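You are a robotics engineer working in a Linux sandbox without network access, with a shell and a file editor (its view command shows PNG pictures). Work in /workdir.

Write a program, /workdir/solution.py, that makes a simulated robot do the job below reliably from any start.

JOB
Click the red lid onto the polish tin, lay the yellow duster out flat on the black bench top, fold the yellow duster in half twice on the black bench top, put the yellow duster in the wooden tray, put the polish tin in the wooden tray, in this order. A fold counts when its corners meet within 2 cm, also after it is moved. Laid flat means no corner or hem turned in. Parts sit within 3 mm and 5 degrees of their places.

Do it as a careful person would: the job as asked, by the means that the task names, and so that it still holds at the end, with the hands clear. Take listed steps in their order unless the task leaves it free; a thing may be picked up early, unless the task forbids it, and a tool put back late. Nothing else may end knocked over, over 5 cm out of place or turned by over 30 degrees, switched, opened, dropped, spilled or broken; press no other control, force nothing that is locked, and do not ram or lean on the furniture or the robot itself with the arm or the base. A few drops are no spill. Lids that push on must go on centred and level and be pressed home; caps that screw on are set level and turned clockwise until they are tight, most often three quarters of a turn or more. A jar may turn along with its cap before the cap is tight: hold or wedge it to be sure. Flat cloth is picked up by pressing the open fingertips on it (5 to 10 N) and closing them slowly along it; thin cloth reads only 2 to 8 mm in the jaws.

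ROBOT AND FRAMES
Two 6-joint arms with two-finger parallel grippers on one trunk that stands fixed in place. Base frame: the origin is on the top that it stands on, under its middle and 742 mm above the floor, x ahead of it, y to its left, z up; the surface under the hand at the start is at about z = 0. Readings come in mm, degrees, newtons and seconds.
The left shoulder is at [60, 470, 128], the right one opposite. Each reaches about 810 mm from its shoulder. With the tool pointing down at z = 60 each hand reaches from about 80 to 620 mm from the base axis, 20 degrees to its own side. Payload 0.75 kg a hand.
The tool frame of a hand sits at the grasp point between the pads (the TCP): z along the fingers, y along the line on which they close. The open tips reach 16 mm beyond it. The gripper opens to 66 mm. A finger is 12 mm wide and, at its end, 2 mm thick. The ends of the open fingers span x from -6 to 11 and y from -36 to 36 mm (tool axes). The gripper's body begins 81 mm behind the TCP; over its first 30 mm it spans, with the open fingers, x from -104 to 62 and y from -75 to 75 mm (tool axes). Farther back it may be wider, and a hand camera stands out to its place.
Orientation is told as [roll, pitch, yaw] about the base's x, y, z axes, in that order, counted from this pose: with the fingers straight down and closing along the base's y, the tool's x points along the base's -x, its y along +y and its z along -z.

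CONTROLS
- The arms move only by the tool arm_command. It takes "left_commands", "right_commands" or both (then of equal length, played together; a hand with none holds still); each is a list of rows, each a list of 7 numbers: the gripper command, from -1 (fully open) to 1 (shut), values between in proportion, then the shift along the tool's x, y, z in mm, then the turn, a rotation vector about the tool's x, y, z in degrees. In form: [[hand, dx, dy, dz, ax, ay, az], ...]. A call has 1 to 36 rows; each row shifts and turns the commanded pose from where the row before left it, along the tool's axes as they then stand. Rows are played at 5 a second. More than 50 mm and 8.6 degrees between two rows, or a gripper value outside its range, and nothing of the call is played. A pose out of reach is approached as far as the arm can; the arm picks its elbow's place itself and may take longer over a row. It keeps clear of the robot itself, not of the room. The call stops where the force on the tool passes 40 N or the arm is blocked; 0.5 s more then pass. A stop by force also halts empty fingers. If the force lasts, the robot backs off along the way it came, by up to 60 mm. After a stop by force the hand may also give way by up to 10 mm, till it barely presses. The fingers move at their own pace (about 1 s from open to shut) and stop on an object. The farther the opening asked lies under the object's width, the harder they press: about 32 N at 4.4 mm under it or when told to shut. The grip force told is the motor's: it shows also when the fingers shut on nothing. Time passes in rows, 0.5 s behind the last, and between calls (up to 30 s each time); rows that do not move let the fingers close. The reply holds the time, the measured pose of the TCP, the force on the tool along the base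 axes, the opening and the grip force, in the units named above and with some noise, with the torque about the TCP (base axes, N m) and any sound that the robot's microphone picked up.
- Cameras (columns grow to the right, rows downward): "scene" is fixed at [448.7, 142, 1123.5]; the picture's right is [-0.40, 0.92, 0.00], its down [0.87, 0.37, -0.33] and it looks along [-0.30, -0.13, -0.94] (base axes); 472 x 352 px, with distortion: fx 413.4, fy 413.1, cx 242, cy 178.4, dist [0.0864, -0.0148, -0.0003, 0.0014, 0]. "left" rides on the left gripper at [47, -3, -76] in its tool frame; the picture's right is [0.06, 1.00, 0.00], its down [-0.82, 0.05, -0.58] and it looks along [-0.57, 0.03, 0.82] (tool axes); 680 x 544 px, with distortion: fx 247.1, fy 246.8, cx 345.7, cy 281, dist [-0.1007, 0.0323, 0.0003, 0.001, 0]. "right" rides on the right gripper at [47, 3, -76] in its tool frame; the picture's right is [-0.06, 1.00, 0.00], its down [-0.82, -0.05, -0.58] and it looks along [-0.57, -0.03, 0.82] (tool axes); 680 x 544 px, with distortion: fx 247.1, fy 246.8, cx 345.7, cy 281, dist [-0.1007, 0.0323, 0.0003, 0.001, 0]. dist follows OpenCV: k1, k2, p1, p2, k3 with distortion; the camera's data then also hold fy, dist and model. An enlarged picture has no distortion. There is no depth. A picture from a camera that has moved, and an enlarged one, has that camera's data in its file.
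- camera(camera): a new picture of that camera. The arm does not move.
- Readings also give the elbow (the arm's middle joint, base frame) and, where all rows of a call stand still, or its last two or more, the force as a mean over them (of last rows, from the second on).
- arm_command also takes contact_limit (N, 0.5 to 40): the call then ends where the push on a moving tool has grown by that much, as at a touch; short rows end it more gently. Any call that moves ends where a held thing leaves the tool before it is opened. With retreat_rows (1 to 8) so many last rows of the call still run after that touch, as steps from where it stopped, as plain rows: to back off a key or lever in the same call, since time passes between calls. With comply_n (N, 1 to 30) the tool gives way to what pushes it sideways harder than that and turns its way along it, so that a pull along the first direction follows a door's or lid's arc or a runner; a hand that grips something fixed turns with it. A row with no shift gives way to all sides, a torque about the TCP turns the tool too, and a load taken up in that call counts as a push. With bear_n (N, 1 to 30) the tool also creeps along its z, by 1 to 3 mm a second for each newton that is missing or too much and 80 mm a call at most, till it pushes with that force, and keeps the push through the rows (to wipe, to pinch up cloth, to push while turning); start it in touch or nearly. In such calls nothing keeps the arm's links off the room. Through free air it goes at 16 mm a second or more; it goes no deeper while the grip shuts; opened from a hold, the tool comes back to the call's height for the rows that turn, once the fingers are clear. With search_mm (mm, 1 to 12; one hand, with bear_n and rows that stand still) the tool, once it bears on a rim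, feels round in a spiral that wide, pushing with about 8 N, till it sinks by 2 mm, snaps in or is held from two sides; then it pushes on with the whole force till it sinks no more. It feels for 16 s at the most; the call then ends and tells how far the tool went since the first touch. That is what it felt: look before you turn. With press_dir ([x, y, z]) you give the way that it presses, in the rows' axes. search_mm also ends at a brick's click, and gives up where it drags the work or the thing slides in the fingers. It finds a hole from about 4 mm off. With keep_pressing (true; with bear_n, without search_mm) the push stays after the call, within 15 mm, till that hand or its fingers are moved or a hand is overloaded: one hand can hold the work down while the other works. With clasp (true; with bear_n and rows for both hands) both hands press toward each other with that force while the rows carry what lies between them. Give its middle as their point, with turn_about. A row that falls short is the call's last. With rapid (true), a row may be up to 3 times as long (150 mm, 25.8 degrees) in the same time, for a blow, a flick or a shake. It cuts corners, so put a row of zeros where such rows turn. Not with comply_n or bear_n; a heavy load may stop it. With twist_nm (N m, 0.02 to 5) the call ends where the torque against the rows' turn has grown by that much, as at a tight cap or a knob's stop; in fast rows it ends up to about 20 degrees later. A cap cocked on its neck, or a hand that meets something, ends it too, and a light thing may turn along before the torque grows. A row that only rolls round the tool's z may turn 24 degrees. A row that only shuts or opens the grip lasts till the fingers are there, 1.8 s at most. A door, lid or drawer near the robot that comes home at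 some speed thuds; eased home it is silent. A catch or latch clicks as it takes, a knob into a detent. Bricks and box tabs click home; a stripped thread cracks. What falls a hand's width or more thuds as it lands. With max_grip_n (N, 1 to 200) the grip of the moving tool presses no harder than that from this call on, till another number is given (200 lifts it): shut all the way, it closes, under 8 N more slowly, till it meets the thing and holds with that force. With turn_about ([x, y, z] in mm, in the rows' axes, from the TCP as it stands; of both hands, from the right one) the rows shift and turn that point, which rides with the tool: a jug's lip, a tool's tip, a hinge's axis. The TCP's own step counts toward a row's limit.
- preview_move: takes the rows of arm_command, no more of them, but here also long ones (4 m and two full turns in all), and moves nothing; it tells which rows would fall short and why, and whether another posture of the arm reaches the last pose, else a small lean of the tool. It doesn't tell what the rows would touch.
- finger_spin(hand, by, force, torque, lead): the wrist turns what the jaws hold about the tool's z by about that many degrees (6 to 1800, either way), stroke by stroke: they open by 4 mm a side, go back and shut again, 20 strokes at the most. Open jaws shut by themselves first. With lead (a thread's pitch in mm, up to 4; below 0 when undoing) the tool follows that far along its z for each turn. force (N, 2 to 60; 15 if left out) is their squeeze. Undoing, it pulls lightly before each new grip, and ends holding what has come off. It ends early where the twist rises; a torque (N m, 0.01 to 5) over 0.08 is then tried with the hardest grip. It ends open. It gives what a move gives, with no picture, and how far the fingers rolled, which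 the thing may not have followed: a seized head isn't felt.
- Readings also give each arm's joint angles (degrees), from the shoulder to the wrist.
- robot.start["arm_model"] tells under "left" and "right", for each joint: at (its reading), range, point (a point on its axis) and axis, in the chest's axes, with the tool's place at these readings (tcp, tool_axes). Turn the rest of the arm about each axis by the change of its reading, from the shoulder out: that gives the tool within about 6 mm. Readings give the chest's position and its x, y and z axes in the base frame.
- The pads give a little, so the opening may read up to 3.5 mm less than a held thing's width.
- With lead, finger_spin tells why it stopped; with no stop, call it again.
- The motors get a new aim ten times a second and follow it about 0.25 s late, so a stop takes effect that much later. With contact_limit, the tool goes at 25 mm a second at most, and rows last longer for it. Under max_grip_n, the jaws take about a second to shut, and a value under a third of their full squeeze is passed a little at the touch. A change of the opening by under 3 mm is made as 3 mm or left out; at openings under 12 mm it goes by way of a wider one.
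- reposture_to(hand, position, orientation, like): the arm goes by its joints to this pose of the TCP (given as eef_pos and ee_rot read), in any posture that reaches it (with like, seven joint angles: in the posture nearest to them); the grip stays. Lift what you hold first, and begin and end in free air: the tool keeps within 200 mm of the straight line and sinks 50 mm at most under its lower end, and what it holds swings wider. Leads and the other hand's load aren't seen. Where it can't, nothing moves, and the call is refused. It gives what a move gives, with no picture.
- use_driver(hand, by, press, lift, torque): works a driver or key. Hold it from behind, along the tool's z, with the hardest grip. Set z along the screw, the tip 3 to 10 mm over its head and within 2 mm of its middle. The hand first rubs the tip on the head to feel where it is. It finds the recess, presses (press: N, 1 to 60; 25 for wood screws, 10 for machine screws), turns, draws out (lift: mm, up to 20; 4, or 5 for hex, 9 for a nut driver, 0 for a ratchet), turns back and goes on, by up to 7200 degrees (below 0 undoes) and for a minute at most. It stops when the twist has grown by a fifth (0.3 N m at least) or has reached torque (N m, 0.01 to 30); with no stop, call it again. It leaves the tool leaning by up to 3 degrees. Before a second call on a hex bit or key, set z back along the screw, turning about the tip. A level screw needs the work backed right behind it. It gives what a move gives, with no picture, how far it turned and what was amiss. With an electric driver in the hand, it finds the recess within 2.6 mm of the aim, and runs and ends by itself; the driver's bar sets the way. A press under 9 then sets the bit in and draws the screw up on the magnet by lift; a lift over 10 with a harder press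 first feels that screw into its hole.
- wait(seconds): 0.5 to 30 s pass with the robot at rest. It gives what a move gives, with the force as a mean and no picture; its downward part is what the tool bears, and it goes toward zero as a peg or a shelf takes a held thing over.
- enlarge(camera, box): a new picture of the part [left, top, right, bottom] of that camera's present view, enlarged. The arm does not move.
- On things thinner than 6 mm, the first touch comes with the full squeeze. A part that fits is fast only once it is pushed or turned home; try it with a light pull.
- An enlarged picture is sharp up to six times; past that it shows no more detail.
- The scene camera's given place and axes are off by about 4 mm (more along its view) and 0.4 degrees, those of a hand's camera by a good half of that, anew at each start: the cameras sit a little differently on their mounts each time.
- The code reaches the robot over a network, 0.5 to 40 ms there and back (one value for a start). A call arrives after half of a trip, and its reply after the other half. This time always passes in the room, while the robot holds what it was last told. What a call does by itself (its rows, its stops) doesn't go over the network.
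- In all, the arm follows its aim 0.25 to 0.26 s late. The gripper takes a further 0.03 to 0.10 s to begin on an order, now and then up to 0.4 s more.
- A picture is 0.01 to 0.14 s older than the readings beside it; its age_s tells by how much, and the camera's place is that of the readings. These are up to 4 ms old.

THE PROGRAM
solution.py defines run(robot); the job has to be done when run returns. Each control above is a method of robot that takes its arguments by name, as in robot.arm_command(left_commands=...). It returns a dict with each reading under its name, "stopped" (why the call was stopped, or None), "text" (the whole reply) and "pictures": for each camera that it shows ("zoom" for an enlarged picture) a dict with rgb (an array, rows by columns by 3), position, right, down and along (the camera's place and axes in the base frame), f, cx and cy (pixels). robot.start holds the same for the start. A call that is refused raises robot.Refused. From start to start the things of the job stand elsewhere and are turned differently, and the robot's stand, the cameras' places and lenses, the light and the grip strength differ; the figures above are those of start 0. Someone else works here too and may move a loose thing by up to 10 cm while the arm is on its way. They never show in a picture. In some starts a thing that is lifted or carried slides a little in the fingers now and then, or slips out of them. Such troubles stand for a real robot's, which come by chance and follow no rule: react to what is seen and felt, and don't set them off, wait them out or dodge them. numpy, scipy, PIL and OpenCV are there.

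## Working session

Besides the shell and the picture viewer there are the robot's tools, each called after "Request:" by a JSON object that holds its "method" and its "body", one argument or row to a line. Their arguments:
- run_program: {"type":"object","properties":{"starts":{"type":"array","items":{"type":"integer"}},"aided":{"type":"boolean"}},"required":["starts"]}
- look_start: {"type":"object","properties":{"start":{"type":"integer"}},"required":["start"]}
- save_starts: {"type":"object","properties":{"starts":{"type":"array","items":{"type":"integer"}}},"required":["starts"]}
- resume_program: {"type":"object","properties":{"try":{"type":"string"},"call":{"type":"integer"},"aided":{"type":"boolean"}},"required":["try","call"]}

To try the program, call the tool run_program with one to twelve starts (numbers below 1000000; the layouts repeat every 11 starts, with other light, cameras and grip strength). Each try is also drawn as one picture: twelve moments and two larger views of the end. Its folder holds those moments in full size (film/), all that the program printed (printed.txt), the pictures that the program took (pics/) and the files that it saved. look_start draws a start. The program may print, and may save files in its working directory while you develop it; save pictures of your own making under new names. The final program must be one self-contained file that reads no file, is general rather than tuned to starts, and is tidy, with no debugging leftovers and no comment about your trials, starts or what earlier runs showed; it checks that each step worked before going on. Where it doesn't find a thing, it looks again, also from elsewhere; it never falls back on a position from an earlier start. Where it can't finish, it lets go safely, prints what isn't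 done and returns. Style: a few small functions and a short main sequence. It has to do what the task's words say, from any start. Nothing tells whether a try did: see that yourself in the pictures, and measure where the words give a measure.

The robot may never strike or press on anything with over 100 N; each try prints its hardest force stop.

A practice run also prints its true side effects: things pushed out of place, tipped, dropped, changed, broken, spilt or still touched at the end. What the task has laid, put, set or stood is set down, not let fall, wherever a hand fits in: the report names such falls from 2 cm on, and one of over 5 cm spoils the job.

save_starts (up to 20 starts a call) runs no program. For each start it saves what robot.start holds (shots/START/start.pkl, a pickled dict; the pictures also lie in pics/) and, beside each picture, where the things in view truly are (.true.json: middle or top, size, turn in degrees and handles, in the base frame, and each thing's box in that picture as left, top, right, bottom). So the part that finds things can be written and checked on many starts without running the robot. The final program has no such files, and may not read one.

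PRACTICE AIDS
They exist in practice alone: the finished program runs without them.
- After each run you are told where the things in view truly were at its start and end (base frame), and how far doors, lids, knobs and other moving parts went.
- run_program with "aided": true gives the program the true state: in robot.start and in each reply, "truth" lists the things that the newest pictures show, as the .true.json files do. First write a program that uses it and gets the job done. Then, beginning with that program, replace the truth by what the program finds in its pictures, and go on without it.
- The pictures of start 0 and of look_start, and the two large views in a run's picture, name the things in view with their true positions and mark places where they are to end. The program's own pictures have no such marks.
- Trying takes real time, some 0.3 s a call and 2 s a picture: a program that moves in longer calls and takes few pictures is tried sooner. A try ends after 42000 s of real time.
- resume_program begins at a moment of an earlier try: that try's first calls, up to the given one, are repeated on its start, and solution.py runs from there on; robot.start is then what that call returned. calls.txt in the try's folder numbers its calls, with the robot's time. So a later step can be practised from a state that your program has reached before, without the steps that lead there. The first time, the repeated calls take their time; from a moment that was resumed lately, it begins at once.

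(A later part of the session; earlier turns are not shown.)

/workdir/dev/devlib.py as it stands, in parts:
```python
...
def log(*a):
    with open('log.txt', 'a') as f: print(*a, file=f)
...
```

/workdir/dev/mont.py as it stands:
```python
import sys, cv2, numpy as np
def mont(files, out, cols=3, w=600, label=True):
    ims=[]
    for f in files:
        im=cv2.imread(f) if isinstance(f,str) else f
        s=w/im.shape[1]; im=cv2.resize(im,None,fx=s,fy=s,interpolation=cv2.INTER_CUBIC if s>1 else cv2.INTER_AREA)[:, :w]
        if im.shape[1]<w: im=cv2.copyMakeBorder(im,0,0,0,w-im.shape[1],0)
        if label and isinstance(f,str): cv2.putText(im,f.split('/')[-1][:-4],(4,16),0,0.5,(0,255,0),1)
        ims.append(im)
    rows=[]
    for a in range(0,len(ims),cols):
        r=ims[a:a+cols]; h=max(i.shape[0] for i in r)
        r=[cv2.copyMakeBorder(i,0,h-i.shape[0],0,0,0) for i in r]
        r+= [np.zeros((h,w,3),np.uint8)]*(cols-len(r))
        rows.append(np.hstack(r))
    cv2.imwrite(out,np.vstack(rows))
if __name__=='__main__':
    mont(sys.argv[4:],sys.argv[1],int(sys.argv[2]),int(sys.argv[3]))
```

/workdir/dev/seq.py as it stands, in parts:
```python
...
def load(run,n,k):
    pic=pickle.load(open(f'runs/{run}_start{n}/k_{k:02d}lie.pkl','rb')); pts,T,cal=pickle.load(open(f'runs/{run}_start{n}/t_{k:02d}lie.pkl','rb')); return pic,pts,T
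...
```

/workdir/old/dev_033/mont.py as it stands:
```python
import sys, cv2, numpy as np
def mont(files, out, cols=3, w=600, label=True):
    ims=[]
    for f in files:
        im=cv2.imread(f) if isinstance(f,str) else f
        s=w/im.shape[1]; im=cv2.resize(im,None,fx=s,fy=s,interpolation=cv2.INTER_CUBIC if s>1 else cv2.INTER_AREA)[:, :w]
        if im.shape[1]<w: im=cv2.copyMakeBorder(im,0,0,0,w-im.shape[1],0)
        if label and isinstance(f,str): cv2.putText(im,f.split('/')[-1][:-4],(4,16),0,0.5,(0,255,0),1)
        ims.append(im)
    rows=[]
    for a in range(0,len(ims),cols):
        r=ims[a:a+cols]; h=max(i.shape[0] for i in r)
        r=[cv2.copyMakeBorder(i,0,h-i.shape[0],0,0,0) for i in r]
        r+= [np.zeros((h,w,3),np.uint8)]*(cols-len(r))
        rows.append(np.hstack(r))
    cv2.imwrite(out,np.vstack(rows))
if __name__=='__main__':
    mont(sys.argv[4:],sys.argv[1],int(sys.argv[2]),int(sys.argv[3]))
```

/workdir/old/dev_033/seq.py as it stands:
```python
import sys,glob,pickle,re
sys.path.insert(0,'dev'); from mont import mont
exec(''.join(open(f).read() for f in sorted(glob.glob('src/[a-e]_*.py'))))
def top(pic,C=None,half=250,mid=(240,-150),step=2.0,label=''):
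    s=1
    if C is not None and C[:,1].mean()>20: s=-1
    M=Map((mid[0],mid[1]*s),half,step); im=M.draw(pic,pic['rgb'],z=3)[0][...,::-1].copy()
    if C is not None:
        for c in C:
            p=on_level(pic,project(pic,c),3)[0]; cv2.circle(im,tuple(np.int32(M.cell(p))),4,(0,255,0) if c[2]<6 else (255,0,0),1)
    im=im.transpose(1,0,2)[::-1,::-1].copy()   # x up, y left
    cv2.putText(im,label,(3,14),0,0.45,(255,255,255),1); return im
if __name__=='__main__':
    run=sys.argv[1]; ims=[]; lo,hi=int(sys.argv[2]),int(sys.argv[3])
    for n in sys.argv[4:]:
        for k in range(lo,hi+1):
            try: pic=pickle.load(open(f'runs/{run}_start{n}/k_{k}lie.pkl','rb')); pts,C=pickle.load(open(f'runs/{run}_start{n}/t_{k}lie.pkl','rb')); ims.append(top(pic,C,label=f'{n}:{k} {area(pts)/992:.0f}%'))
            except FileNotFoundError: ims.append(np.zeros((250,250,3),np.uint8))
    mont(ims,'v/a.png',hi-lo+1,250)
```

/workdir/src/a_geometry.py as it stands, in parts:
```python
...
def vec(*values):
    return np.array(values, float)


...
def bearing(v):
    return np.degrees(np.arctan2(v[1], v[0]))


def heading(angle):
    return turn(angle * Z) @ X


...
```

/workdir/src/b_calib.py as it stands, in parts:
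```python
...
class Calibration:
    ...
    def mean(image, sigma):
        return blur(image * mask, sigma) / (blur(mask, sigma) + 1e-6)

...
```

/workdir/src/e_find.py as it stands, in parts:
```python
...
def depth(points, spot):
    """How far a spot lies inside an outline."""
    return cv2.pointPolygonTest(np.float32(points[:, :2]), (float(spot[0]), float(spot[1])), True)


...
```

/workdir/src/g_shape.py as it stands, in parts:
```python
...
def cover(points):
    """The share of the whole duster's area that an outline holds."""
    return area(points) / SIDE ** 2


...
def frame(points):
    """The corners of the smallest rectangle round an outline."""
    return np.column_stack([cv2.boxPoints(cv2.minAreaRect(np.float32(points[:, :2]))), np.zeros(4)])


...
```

View /workdir/v/b.png

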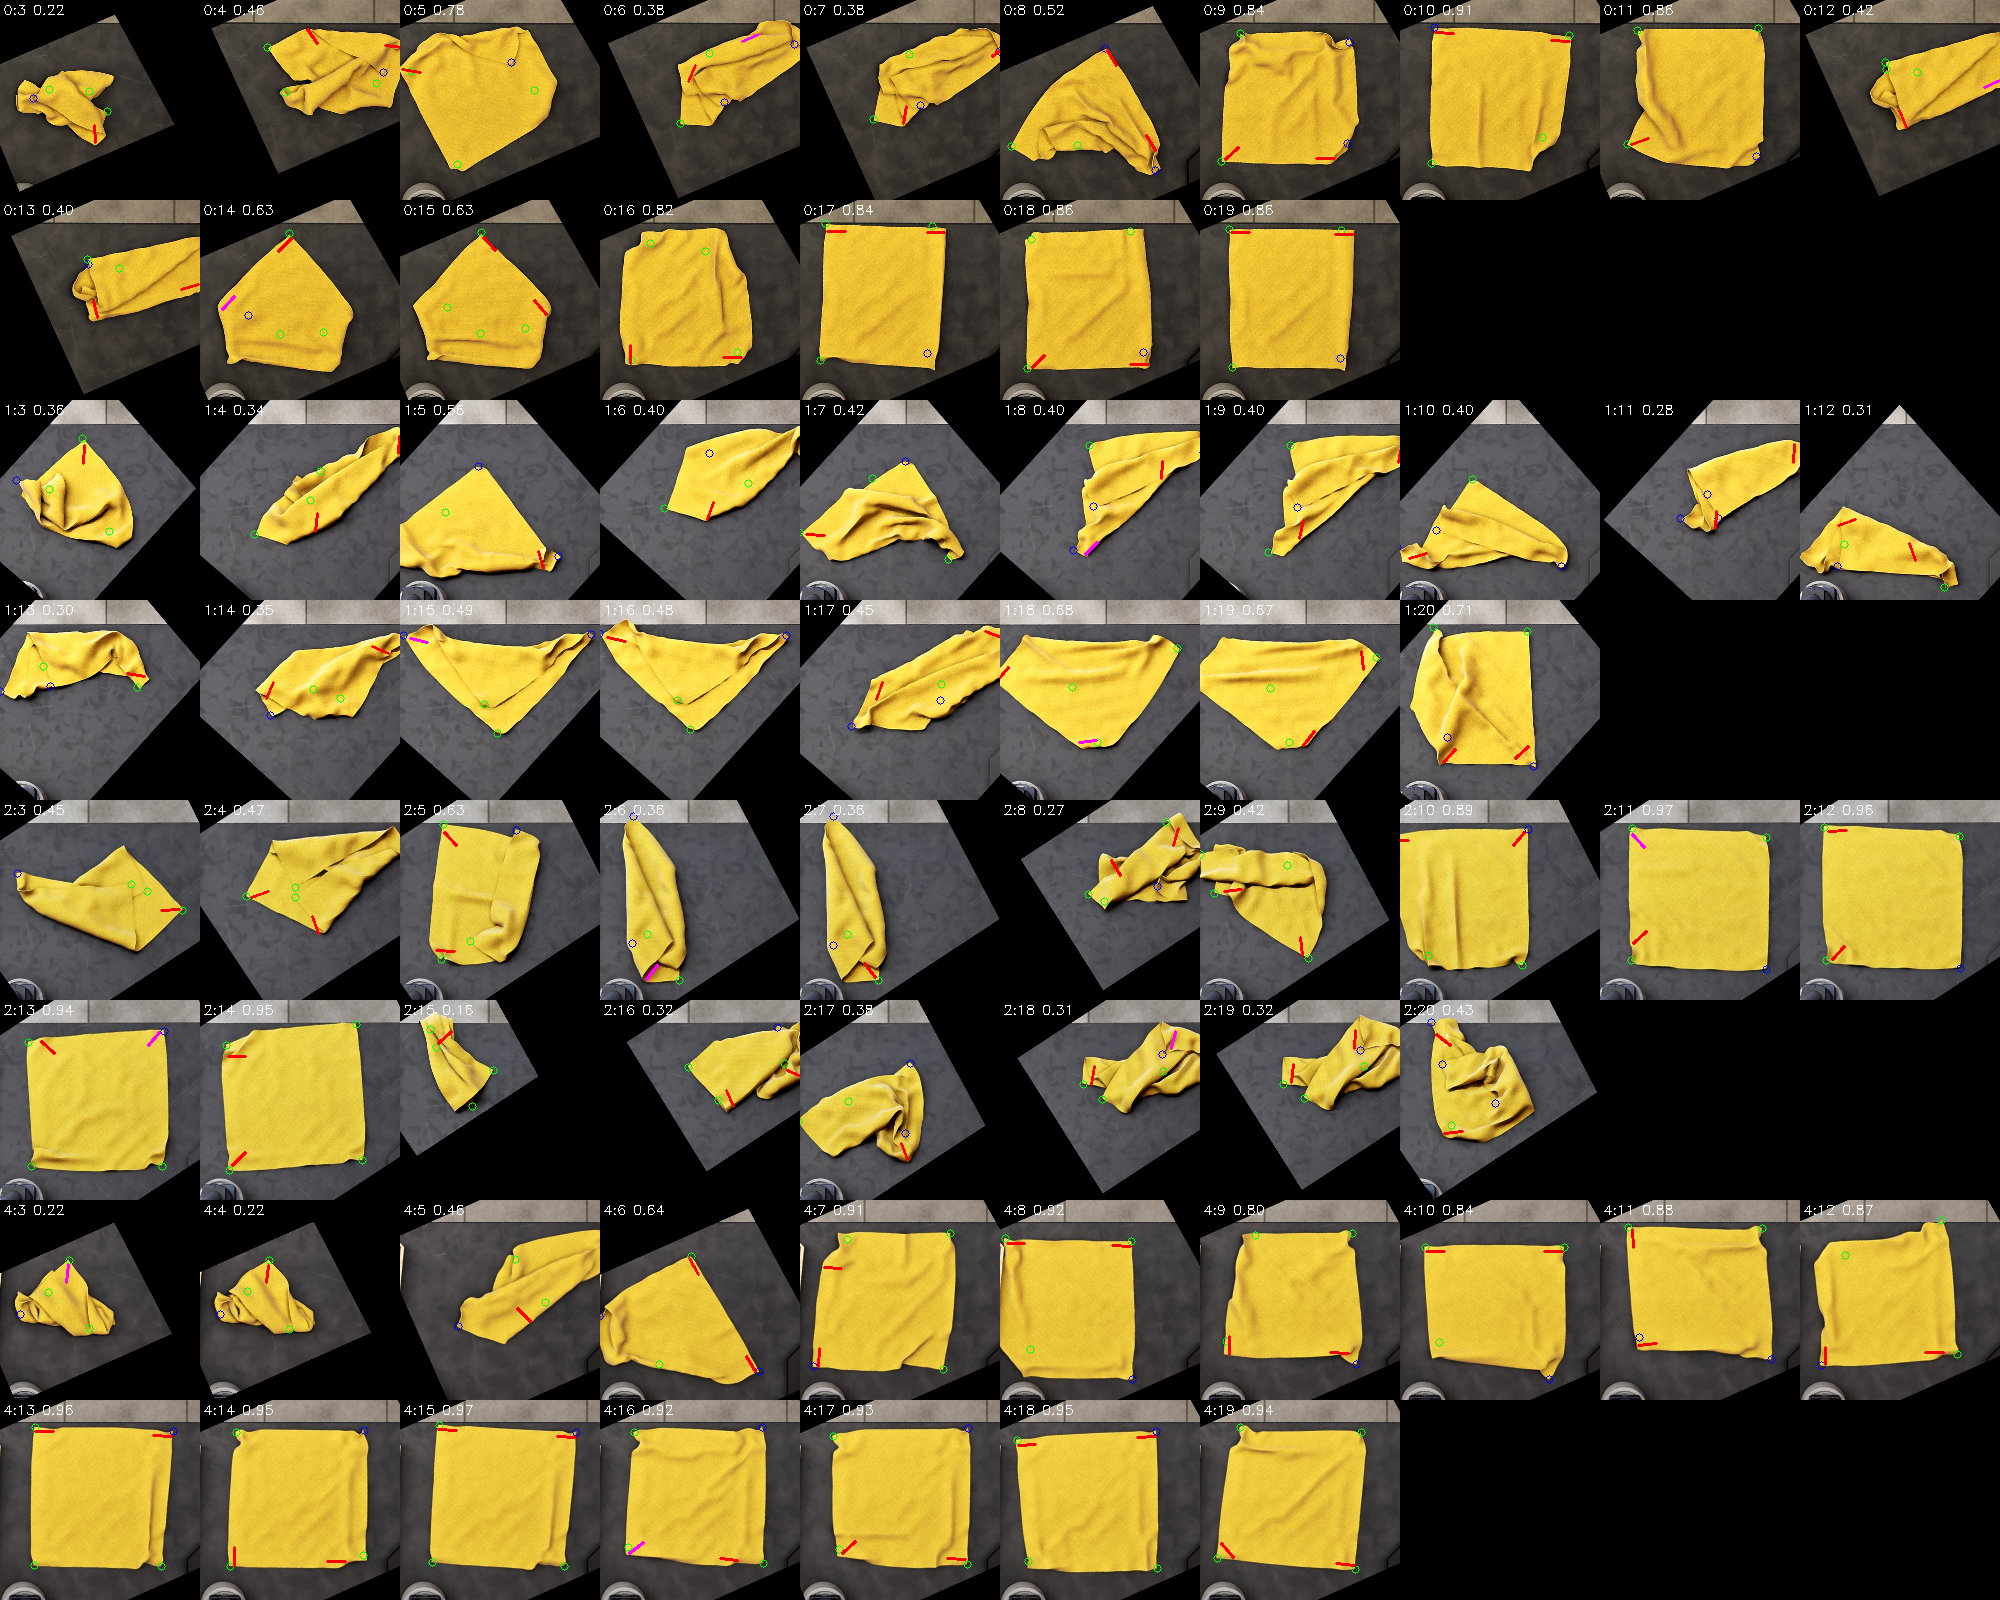

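View /workdir/v/a.png

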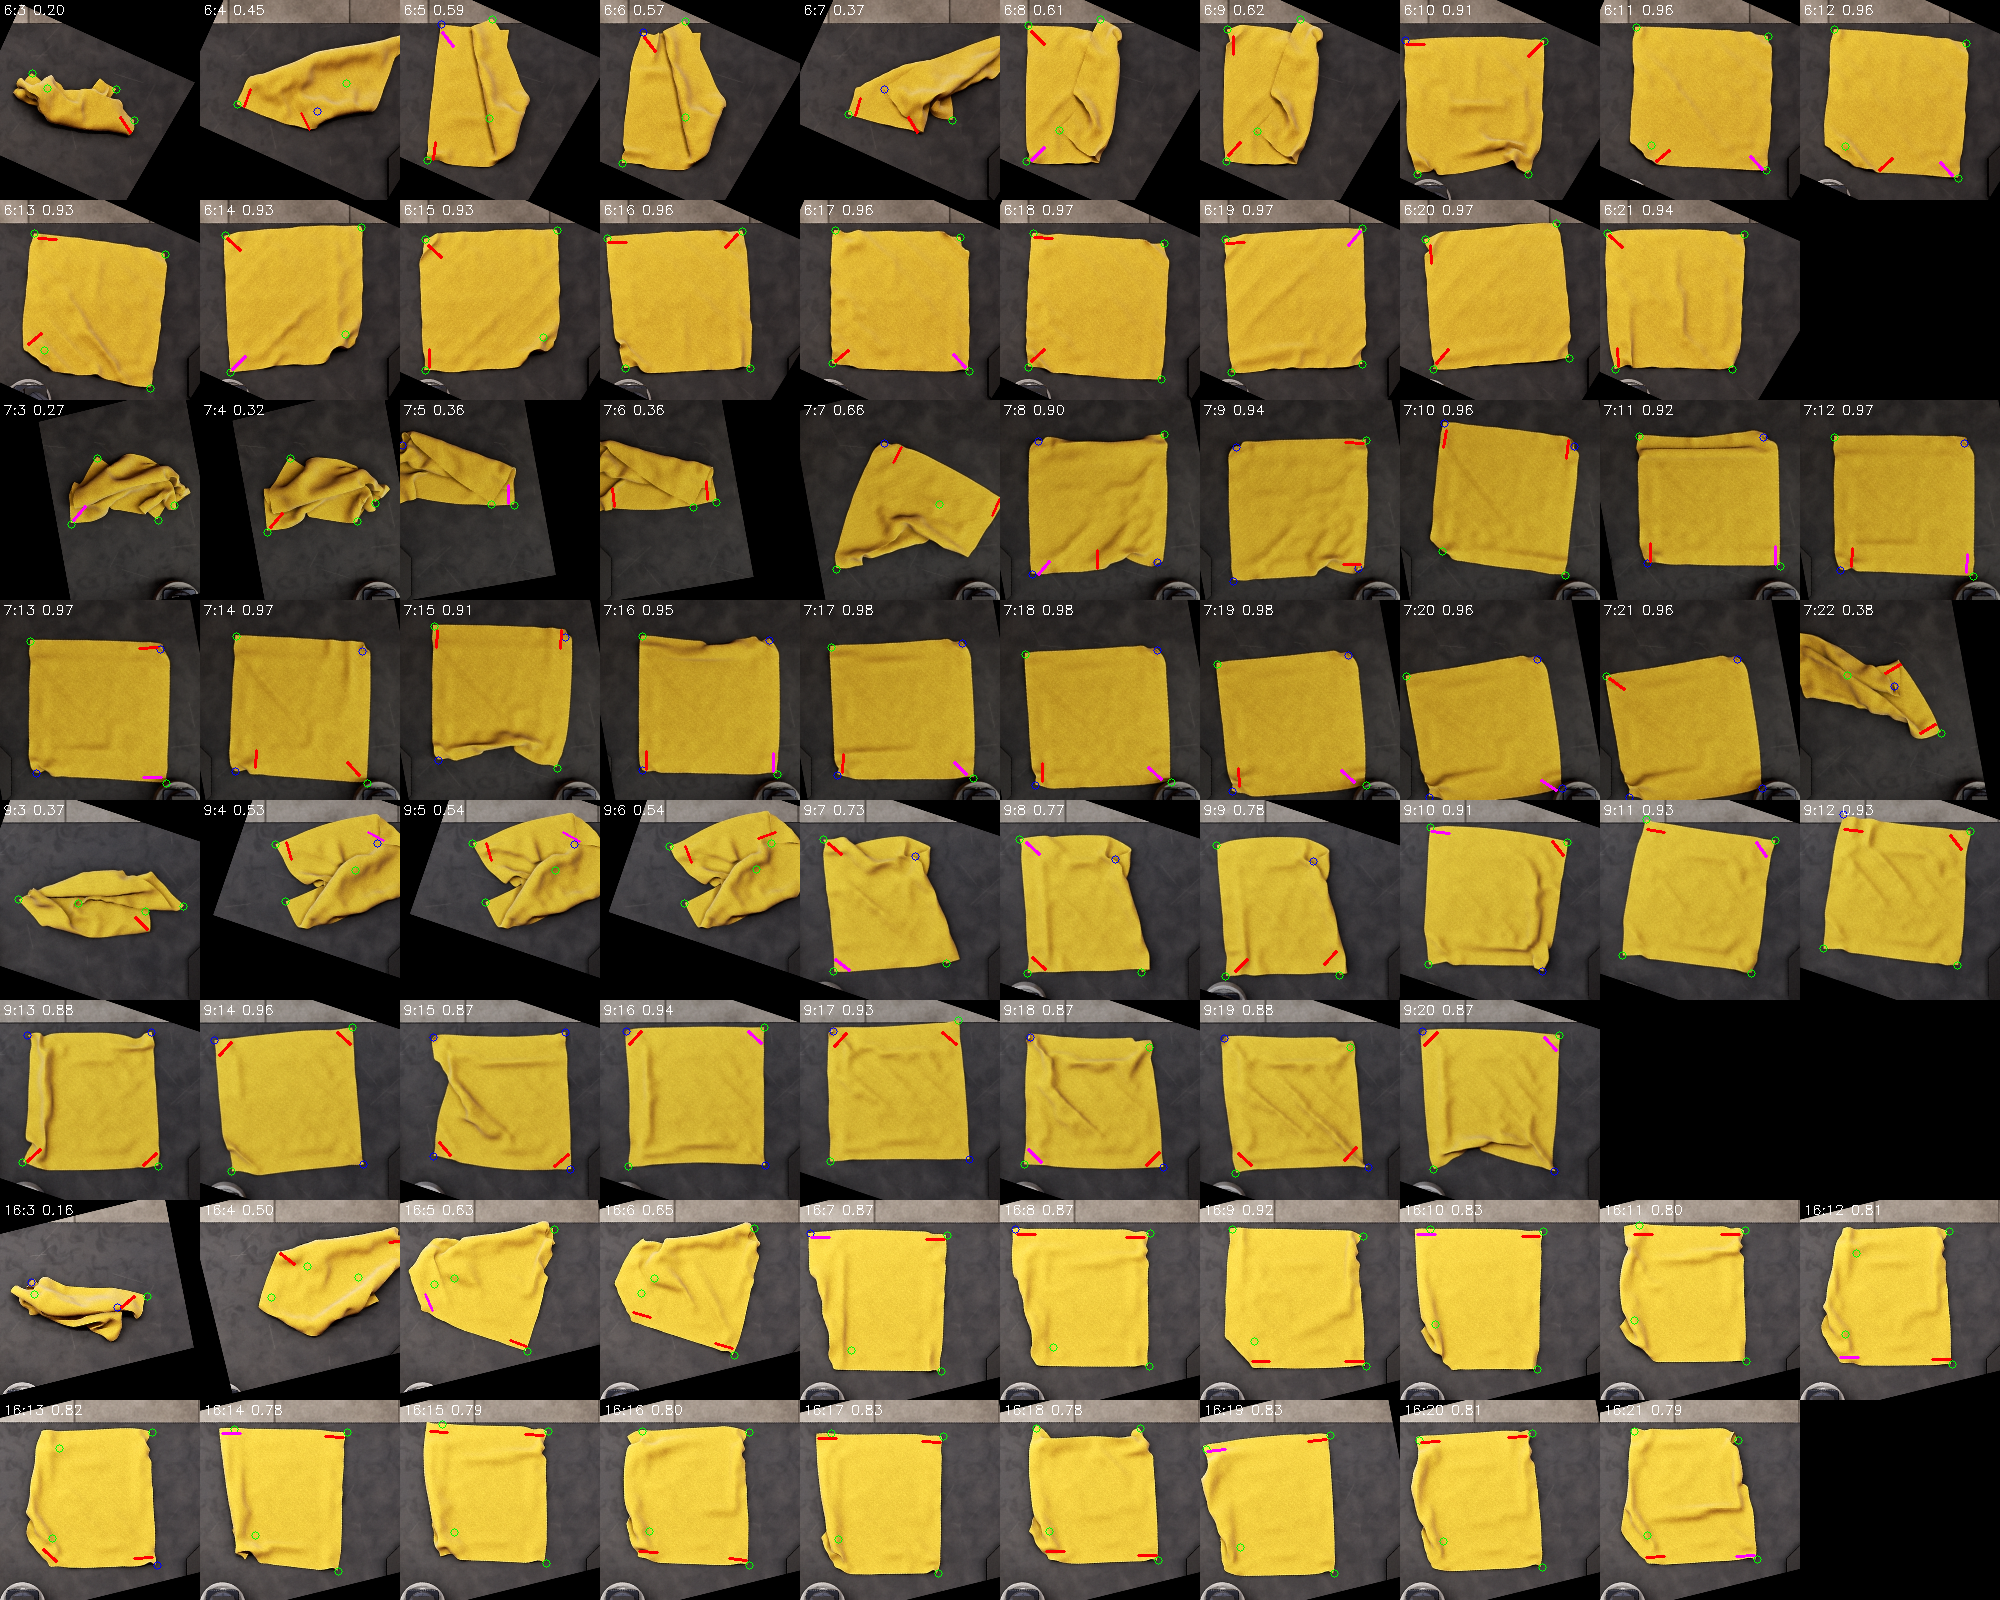

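```bash
cd /workdir; python3 dev/seq.py 035 3 22 3 5 8 10; cat > dev/o8.py <<'E'
import sys,glob,re,collections
sys.path.insert(0,'dev'); from seq import *
rows=[]
for d in sorted(glob.glob(f'runs/{sys.argv[1]}_start*')):
    n=d.split('start')[1]; s=open(d+'/log.txt').read()
    for m in re.finditer(r'LIE (\d+) [^\n]*\n((?:(?!   duster LIE)[^\n]*\n)*?)   pinch t=\d+ \((\d+), (\d+), \d+\) \w+ ([^\n]*)',s):
        k=int(m.group(1)); pts,T,cal=pickle.load(open(f'{d}/t_{k:02d}lie.pkl','rb'))
        for h,x,y,c,l,w in re.findall(r'(\w+) at \[ *([-\d.]+) +([-\d.]+) *\] closing ([-\d]+) lean (\d+) w=([\d.]+)',m.group(5)):
            p=vec(float(x),float(y),0); o=int(m.group(3)); far=(h=='left')!=(int(n)%11==7)
            room=min(depth(pts,p+a*heading(float(c))+b*heading(float(c)+90)) for a in (-o/2-2,o/2+2) for b in(-6,6))
            fr=frame(pts); ang=abs((float(c)-bearing(fr[1]-fr[0])+45)%90-45)
            rows.append((int(n),k,far,o,int(l),float(w),room,ang,cover(pts),float(x),float(y)))
R=np.array(rows); miss=R[:,5]<0.6
def st(name,m): print(name,int(m.sum()),f'{miss[m].mean():.2f}' if m.any() else '')
st('all',R[:,0]>=0); st('far',R[:,2]==1); st('near',R[:,2]==0)
for o in sorted(set(R[:,3])): st(f'open {o}',R[:,3]==o)
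flat=R[:,8]>0.8
st('flat axis',flat&(R[:,7]<20)); st('flat diag',flat&(R[:,7]>=20)); st('heap',~flat)
st('lean0',R[:,4]==0); st('lean<20',(R[:,4]>0)&(R[:,4]<20)); st('lean>=20',R[:,4]>=20)
for n in sorted(set(R[:,0])): st(f'start {n} far',(R[:,0]==n)&(R[:,2]==1)); st(f'         near',(R[:,0]==n)&(R[:,2]==0))
print(np.round(R[miss&flat&(R[:,7]<20)],1))
print(collections.Counter(R[:,5]).most_common(14))
E
python3 dev/o8.py 035; grep -h STOP runs/035*/log.txt | sed 's/t=[0-9]* //; s/;.*//; s/row [0-9]*//' | sort | uniq -c
```

```text
all 396 0.14
far 177 0.14
near 219 0.15
open 38.0 284 0.17
open 42.0 85 0.08
open 44.0 4 0.00
open 46.0 19 0.11
open 50.0 4 0.25
flat axis 115 0.10
flat diag 84 0.25
heap 197 0.13
lean0 228 0.13
lean<20 86 0.21
lean>=20 82 0.11
start 0.0 far 14 0.07
         near 17 0.12
start 1.0 far 11 0.09
         near 18 0.11
start 2.0 far 13 0.00
         near 18 0.17
start 3.0 far 15 0.07
         near 17 0.00
start 4.0 far 15 0.07
         near 17 0.06
start 5.0 far 13 0.00
         near 17 0.06
start 6.0 far 17 0.00
         near 19 0.37
start 7.0 far 16 0.44
         near 20 0.20
start 8.0 far 12 0.17
         near 20 0.20
start 9.0 far 17 0.18
         near 18 0.28
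start 10.0 far 16 0.12
         near 19 0.16
start 16.0 far 18 0.33
         near 19 0.05
[[ 1.000e+01  1.000e+01  1.000e+00  3.800e+01  6.000e+00  0.000e+00
   0.000e+00  5.000e-01  1.000e+00  3.752e+02 -3.260e+01]
 [ 1.600e+01  7.000e+00  1.000e+00  3.800e+01  0.000e+00  0.000e+00
   1.900e+00  4.000e-01  9.000e-01  3.749e+02  8.900e+00]
 [ 1.600e+01  1.000e+01  1.000e+00  3.800e+01  0.000e+00  0.000e+00
   1.400e+00  1.200e+00  8.000e-01  3.827e+02 -4.300e+00]
 [ 1.600e+01  1.200e+01  1.000e+00  3.800e+01  0.000e+00  0.000e+00
   1.300e+00  1.000e+00  8.000e-01  1.064e+02 -5.630e+01]
 [ 1.600e+01  1.900e+01  1.000e+00  3.800e+01  0.000e+00  0.000e+00
   1.800e+00  1.900e+00  8.000e-01  3.461e+02  1.750e+01]
 [ 7.000e+00  1.100e+01  1.000e+00  3.800e+01  0.000e+00  0.000e+00
   1.600e+00  2.800e+00  9.000e-01  1.107e+02  2.000e-01]
 [ 7.000e+00  1.200e+01  1.000e+00  4.200e+01  1.600e+01  0.000e+00
   4.500e+00  2.800e+00  1.000e+00  9.160e+01  1.900e+01]
 [ 7.000e+00  1.300e+01  0.000e+00  4.600e+01  1.000e+01  0.000e+00
   2.700e+00  2.700e+00  1.000e+00  6.100e+01  5.160e+01]
 [ 7.000e+00  1.600e+01  1.000e+00  3.800e+01  0.000e+00  0.000e+00
   1.500e+00  5.000e-01  1.000e+00  9.360e+01  4.400e+00]
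 [ 8.000e+00  7.000e+00  1.000e+00  3.800e+01  0.000e+00  4.000e-01
   1.300e+00  6.000e-01  1.000e+00  3.664e+02 -1.500e+01]
 [ 9.000e+00  1.000e+01  1.000e+00  3.800e+01  8.000e+00  0.000e+00
   3.000e-01  2.700e+00  9.000e-01  3.861e+02 -3.600e+01]]
[(np.float64(2.7), 50), (np.float64(0.0), 48), (np.float64(2.2), 31), (np.float64(2.3), 31), (np.float64(2.5), 29), (np.float64(2.9), 26), (np.float64(2.4), 25), (np.float64(1.9), 16), (np.float64(3.0), 15), (np.float64(2.8), 14), (np.float64(1.8), 11), (np.float64(3.1), 11), (np.float64(2.0), 11), (np.float64(2.6), 10)]
      5    STOP stopped in  (left hand): the arm was blocked (arm near the robot's body)
      4    STOP stopped in  (left hand): the arm was blocked (hand on the robot's body)
     13    STOP stopped in  (left hand): the held thing left the tool
      1    STOP stopped in  (right hand): the force on the tool passed its limit at 41 N (the readings are from after the stop)
      1    STOP stopped in  (right hand): the force on the tool passed its limit at 45 N (the readings are from after the stop)
     18    STOP stopped in  (right hand): the held thing left the tool
```

View /workdir/v/a.png

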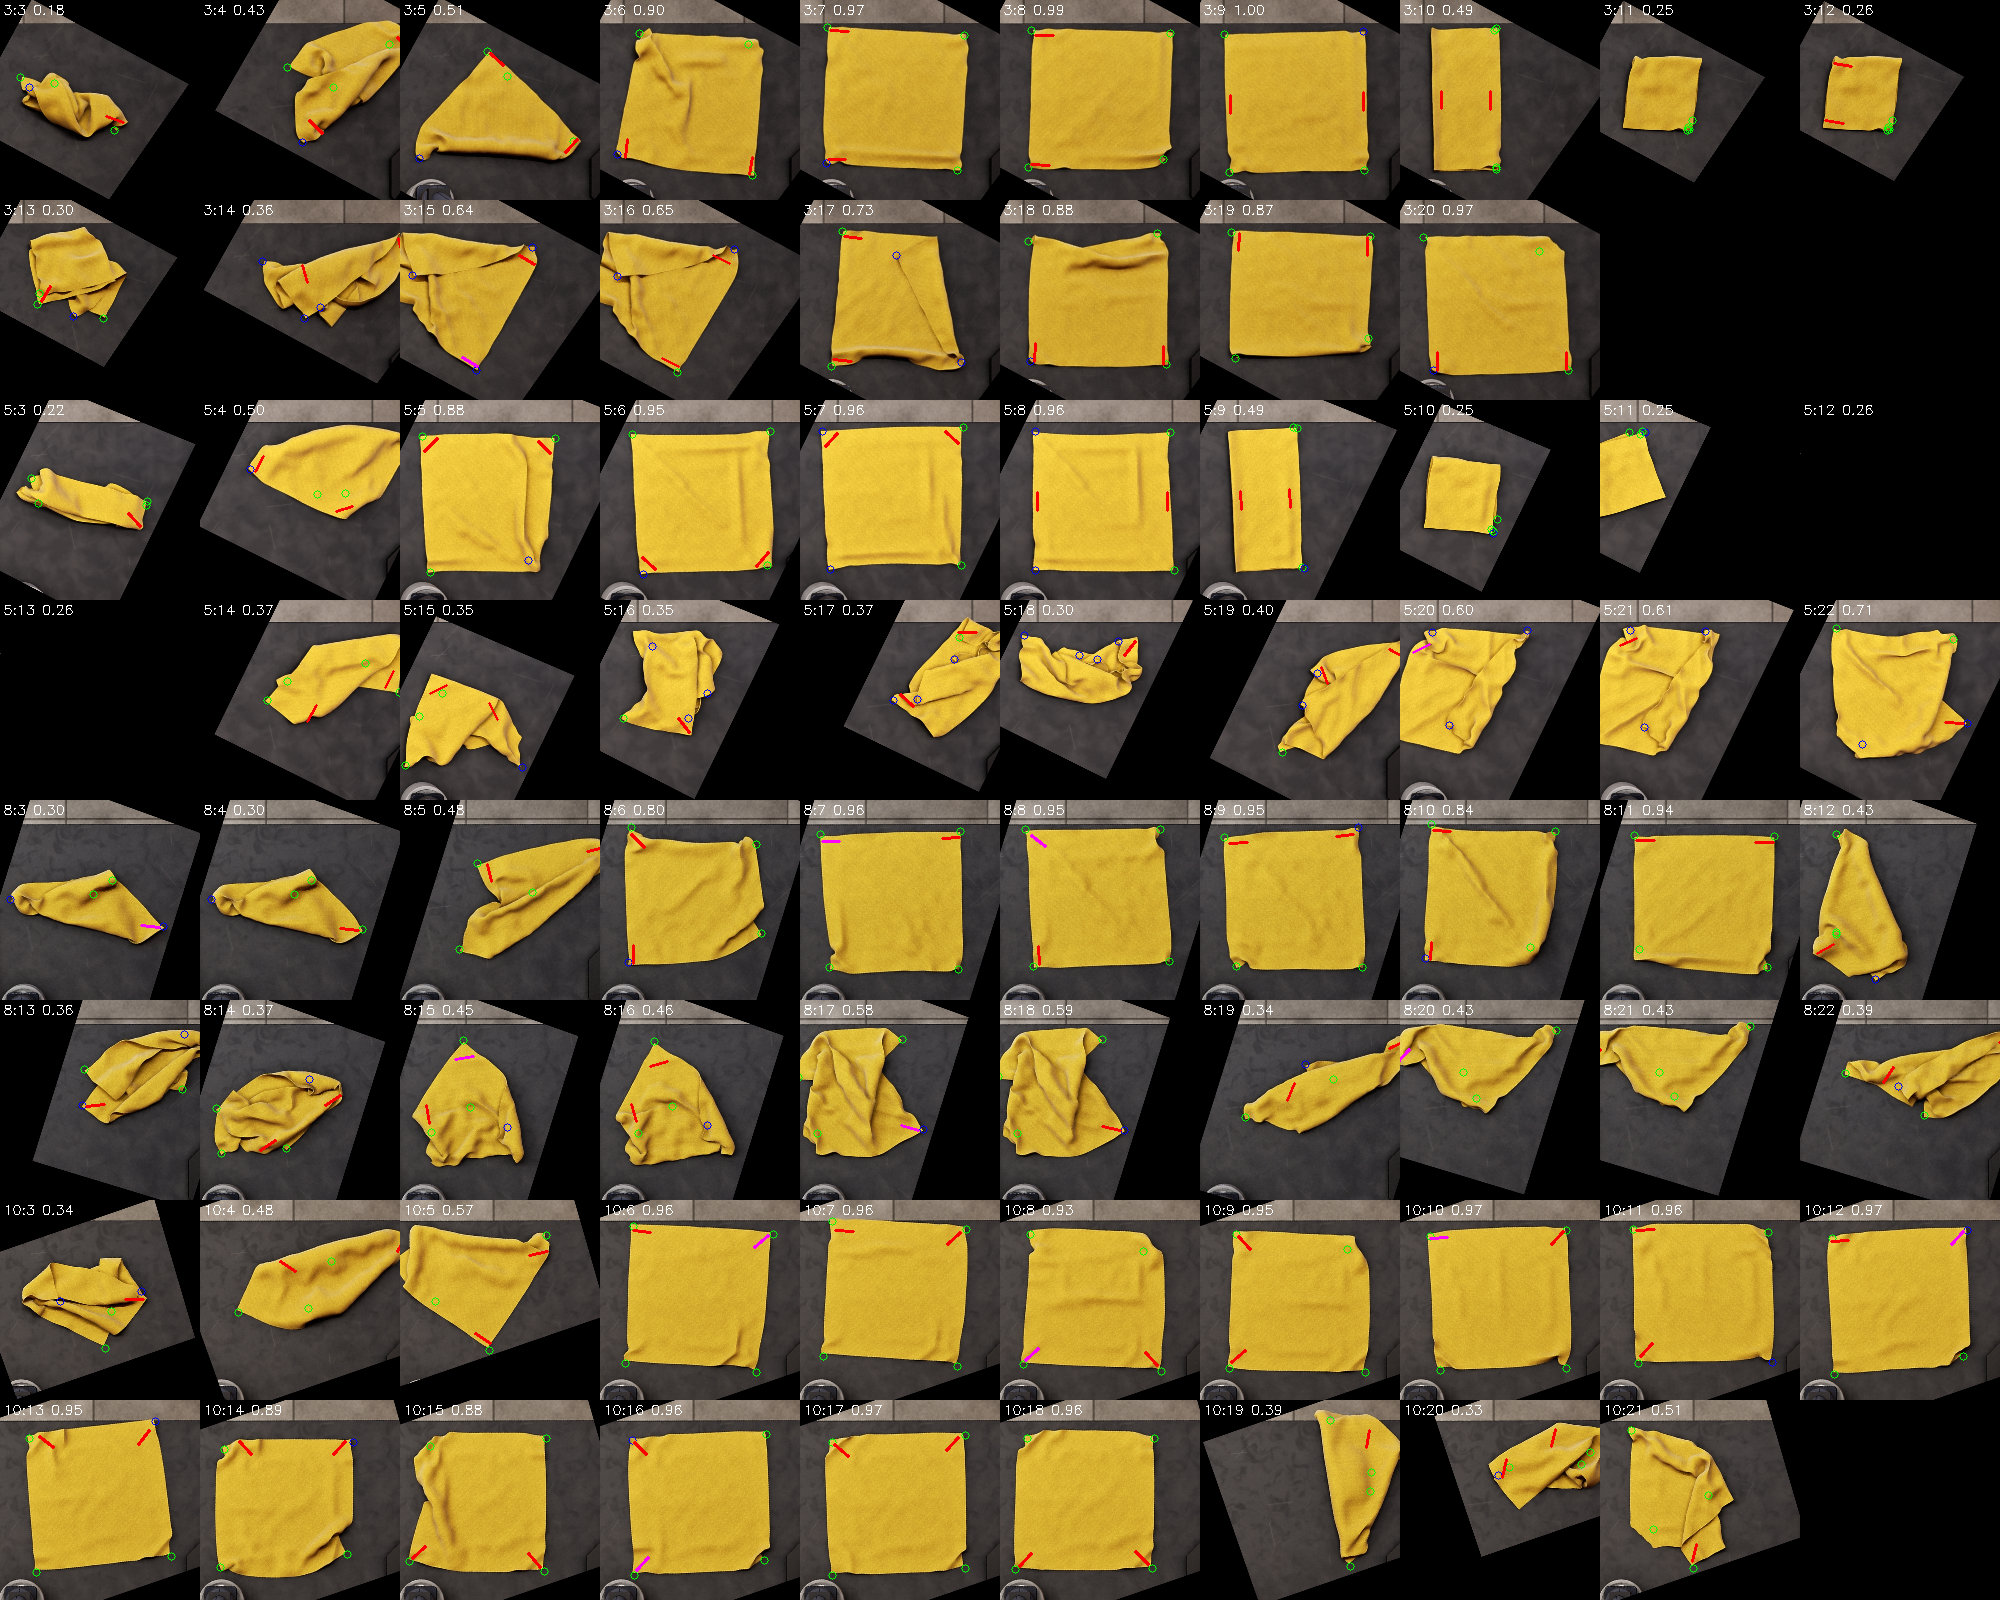

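```bash
cd /workdir; grep -A22 "> fold_once" runs/035_start5/log.txt | cut -c1-240; grep -h -B1 "force on the tool" runs/035*/log.txt | cut -c1-300; python3 dev/mont.py v/a.png 4 490 runs/035_start5/k_1{0,1,2}lie.png runs/035_start3/k_11lie.png runs/035_start3/k_0{6,7,8}hang.png runs/035_start5/k_06hang.png runs/035_start3/k_0{7,8,9}lie.png runs/035_start5/k_08lie.png
```

```text
> fold_once t=231 .
   pinch t=249 (44, 10, 0) True left at [231.2 -29.2] closing -0 lean 0 w=2.2 right at [ 230.8 -321. ] closing 180 lean 0 w=1.9
> lay_down t=249
   duster hang w=[2.4, 1.9] [[74, -261, 33], [76, -276, 46], [381, -225, 25], [385, -223, 26]] open 0.12 top 186.0 pairs 20 all 314
< fold_once True
   duster LIE 9 t=264 cover=0.486 sides=[313.9 145.  313.1 149. ] frame=[316.9 155.5] [[82, -175, 2], [83, -177, 10], [397, -165, 1], [397, -156, 2]] open 0.5 top 16.0 pairs 9 all 316
> fold_again t=264 .
   pinch t=280 (46, 21, 28) True left at [233.2 -37.9] closing 3 lean 30 w=4.2 right at [ 238.  -147.9] closing -177 lean 30 w=3.4
> lay_down t=280
   duster hang w=[4.2, 3.4] [[99, -162, 22], [78, -159, 30], [105, -164, 29], [106, -158, 20]] open 0.09 top 179.0 pairs 23 all 30
< fold_again True
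   duster LIE 10 t=292 cover=0.251 sides=[152.5 152.4 154.1 156.7] frame=[162.5 160.5] [[164, -156, 4], [160, -153, 13], [191, -165, 3], [169, -151, 1]] open 0.26 top 24.0 pairs 26 all 35
> slide_into_tray t=292 .
   tray [186. 238.   0.] 16 [188.0, 238.0, 14.0]
> steer t=292 [243.1 -84.8   0. ] [302.   14.8   0. ] 106.0 112.57391944505008
   duster LIE 11 t=311 cover=0.250 sides=[150.6 161.  149.3 153.2] frame=[163.4 162.6] [[388, -41, 3], [386, -46, 12], [386, -12, 3], [382, -37, 1]] open 0.26 top 25.0 pairs 25 all 35
   tray [186. 238.   0.] 16 [188.0, 238.0, 14.0]
> tow t=311 . Tray(middle=array([186., 238.,   0.]), length=array([1. , 0.3, 0. ]), across=array([-0.3,  1. , -0. ])) [234.1 251.8   0. ] Pinch(opening=46, force=17, slant=0)
   pinch t=327 (46, 17, 0) True left at [270.9  76.7] closing 16 lean 0 w=2.2
< tow True
   duster LIE 12 t=339 cover=0.256 sides=[134.6 148.3 151.3 169.2] frame=[165.3 171.8] [[330, 196, 13], [331, 227, 21], [332, 204, 10], [327, 191, 7]] open 0.27 top 34.0 pairs 26 all 39
< slide_into_tray False
   duster LIE 13 t=339 cover=0.259 sides=[134.3 150.  151.4 170.7] frame=[166.1 172.6] [[330, 196, 13], [331, 227, 21], [332, 204, 10], [327, 191, 7]] open 0.27 top 34.0 pairs 26 all 39
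> fetch t=58 .
   STOP t=64 stopped in row 1 (right hand): the force on the tool passed its limit at 41 N (the readings are from after the stop); the commanded pose is now the measured one {'right': (array([-150.4, -155.7,    6.5]), [-1.1, 1.8, -0.7])}
--
> fetch t=69 .
   STOP t=75 stopped in row 1 (right hand): the force on the tool passed its limit at 45 N (the readings are from after the stop); the commanded pose is now the measured one {'right': (array([-124.8, -132.2,    6.2]), [-0.3, 0.8, -1.6])}
```

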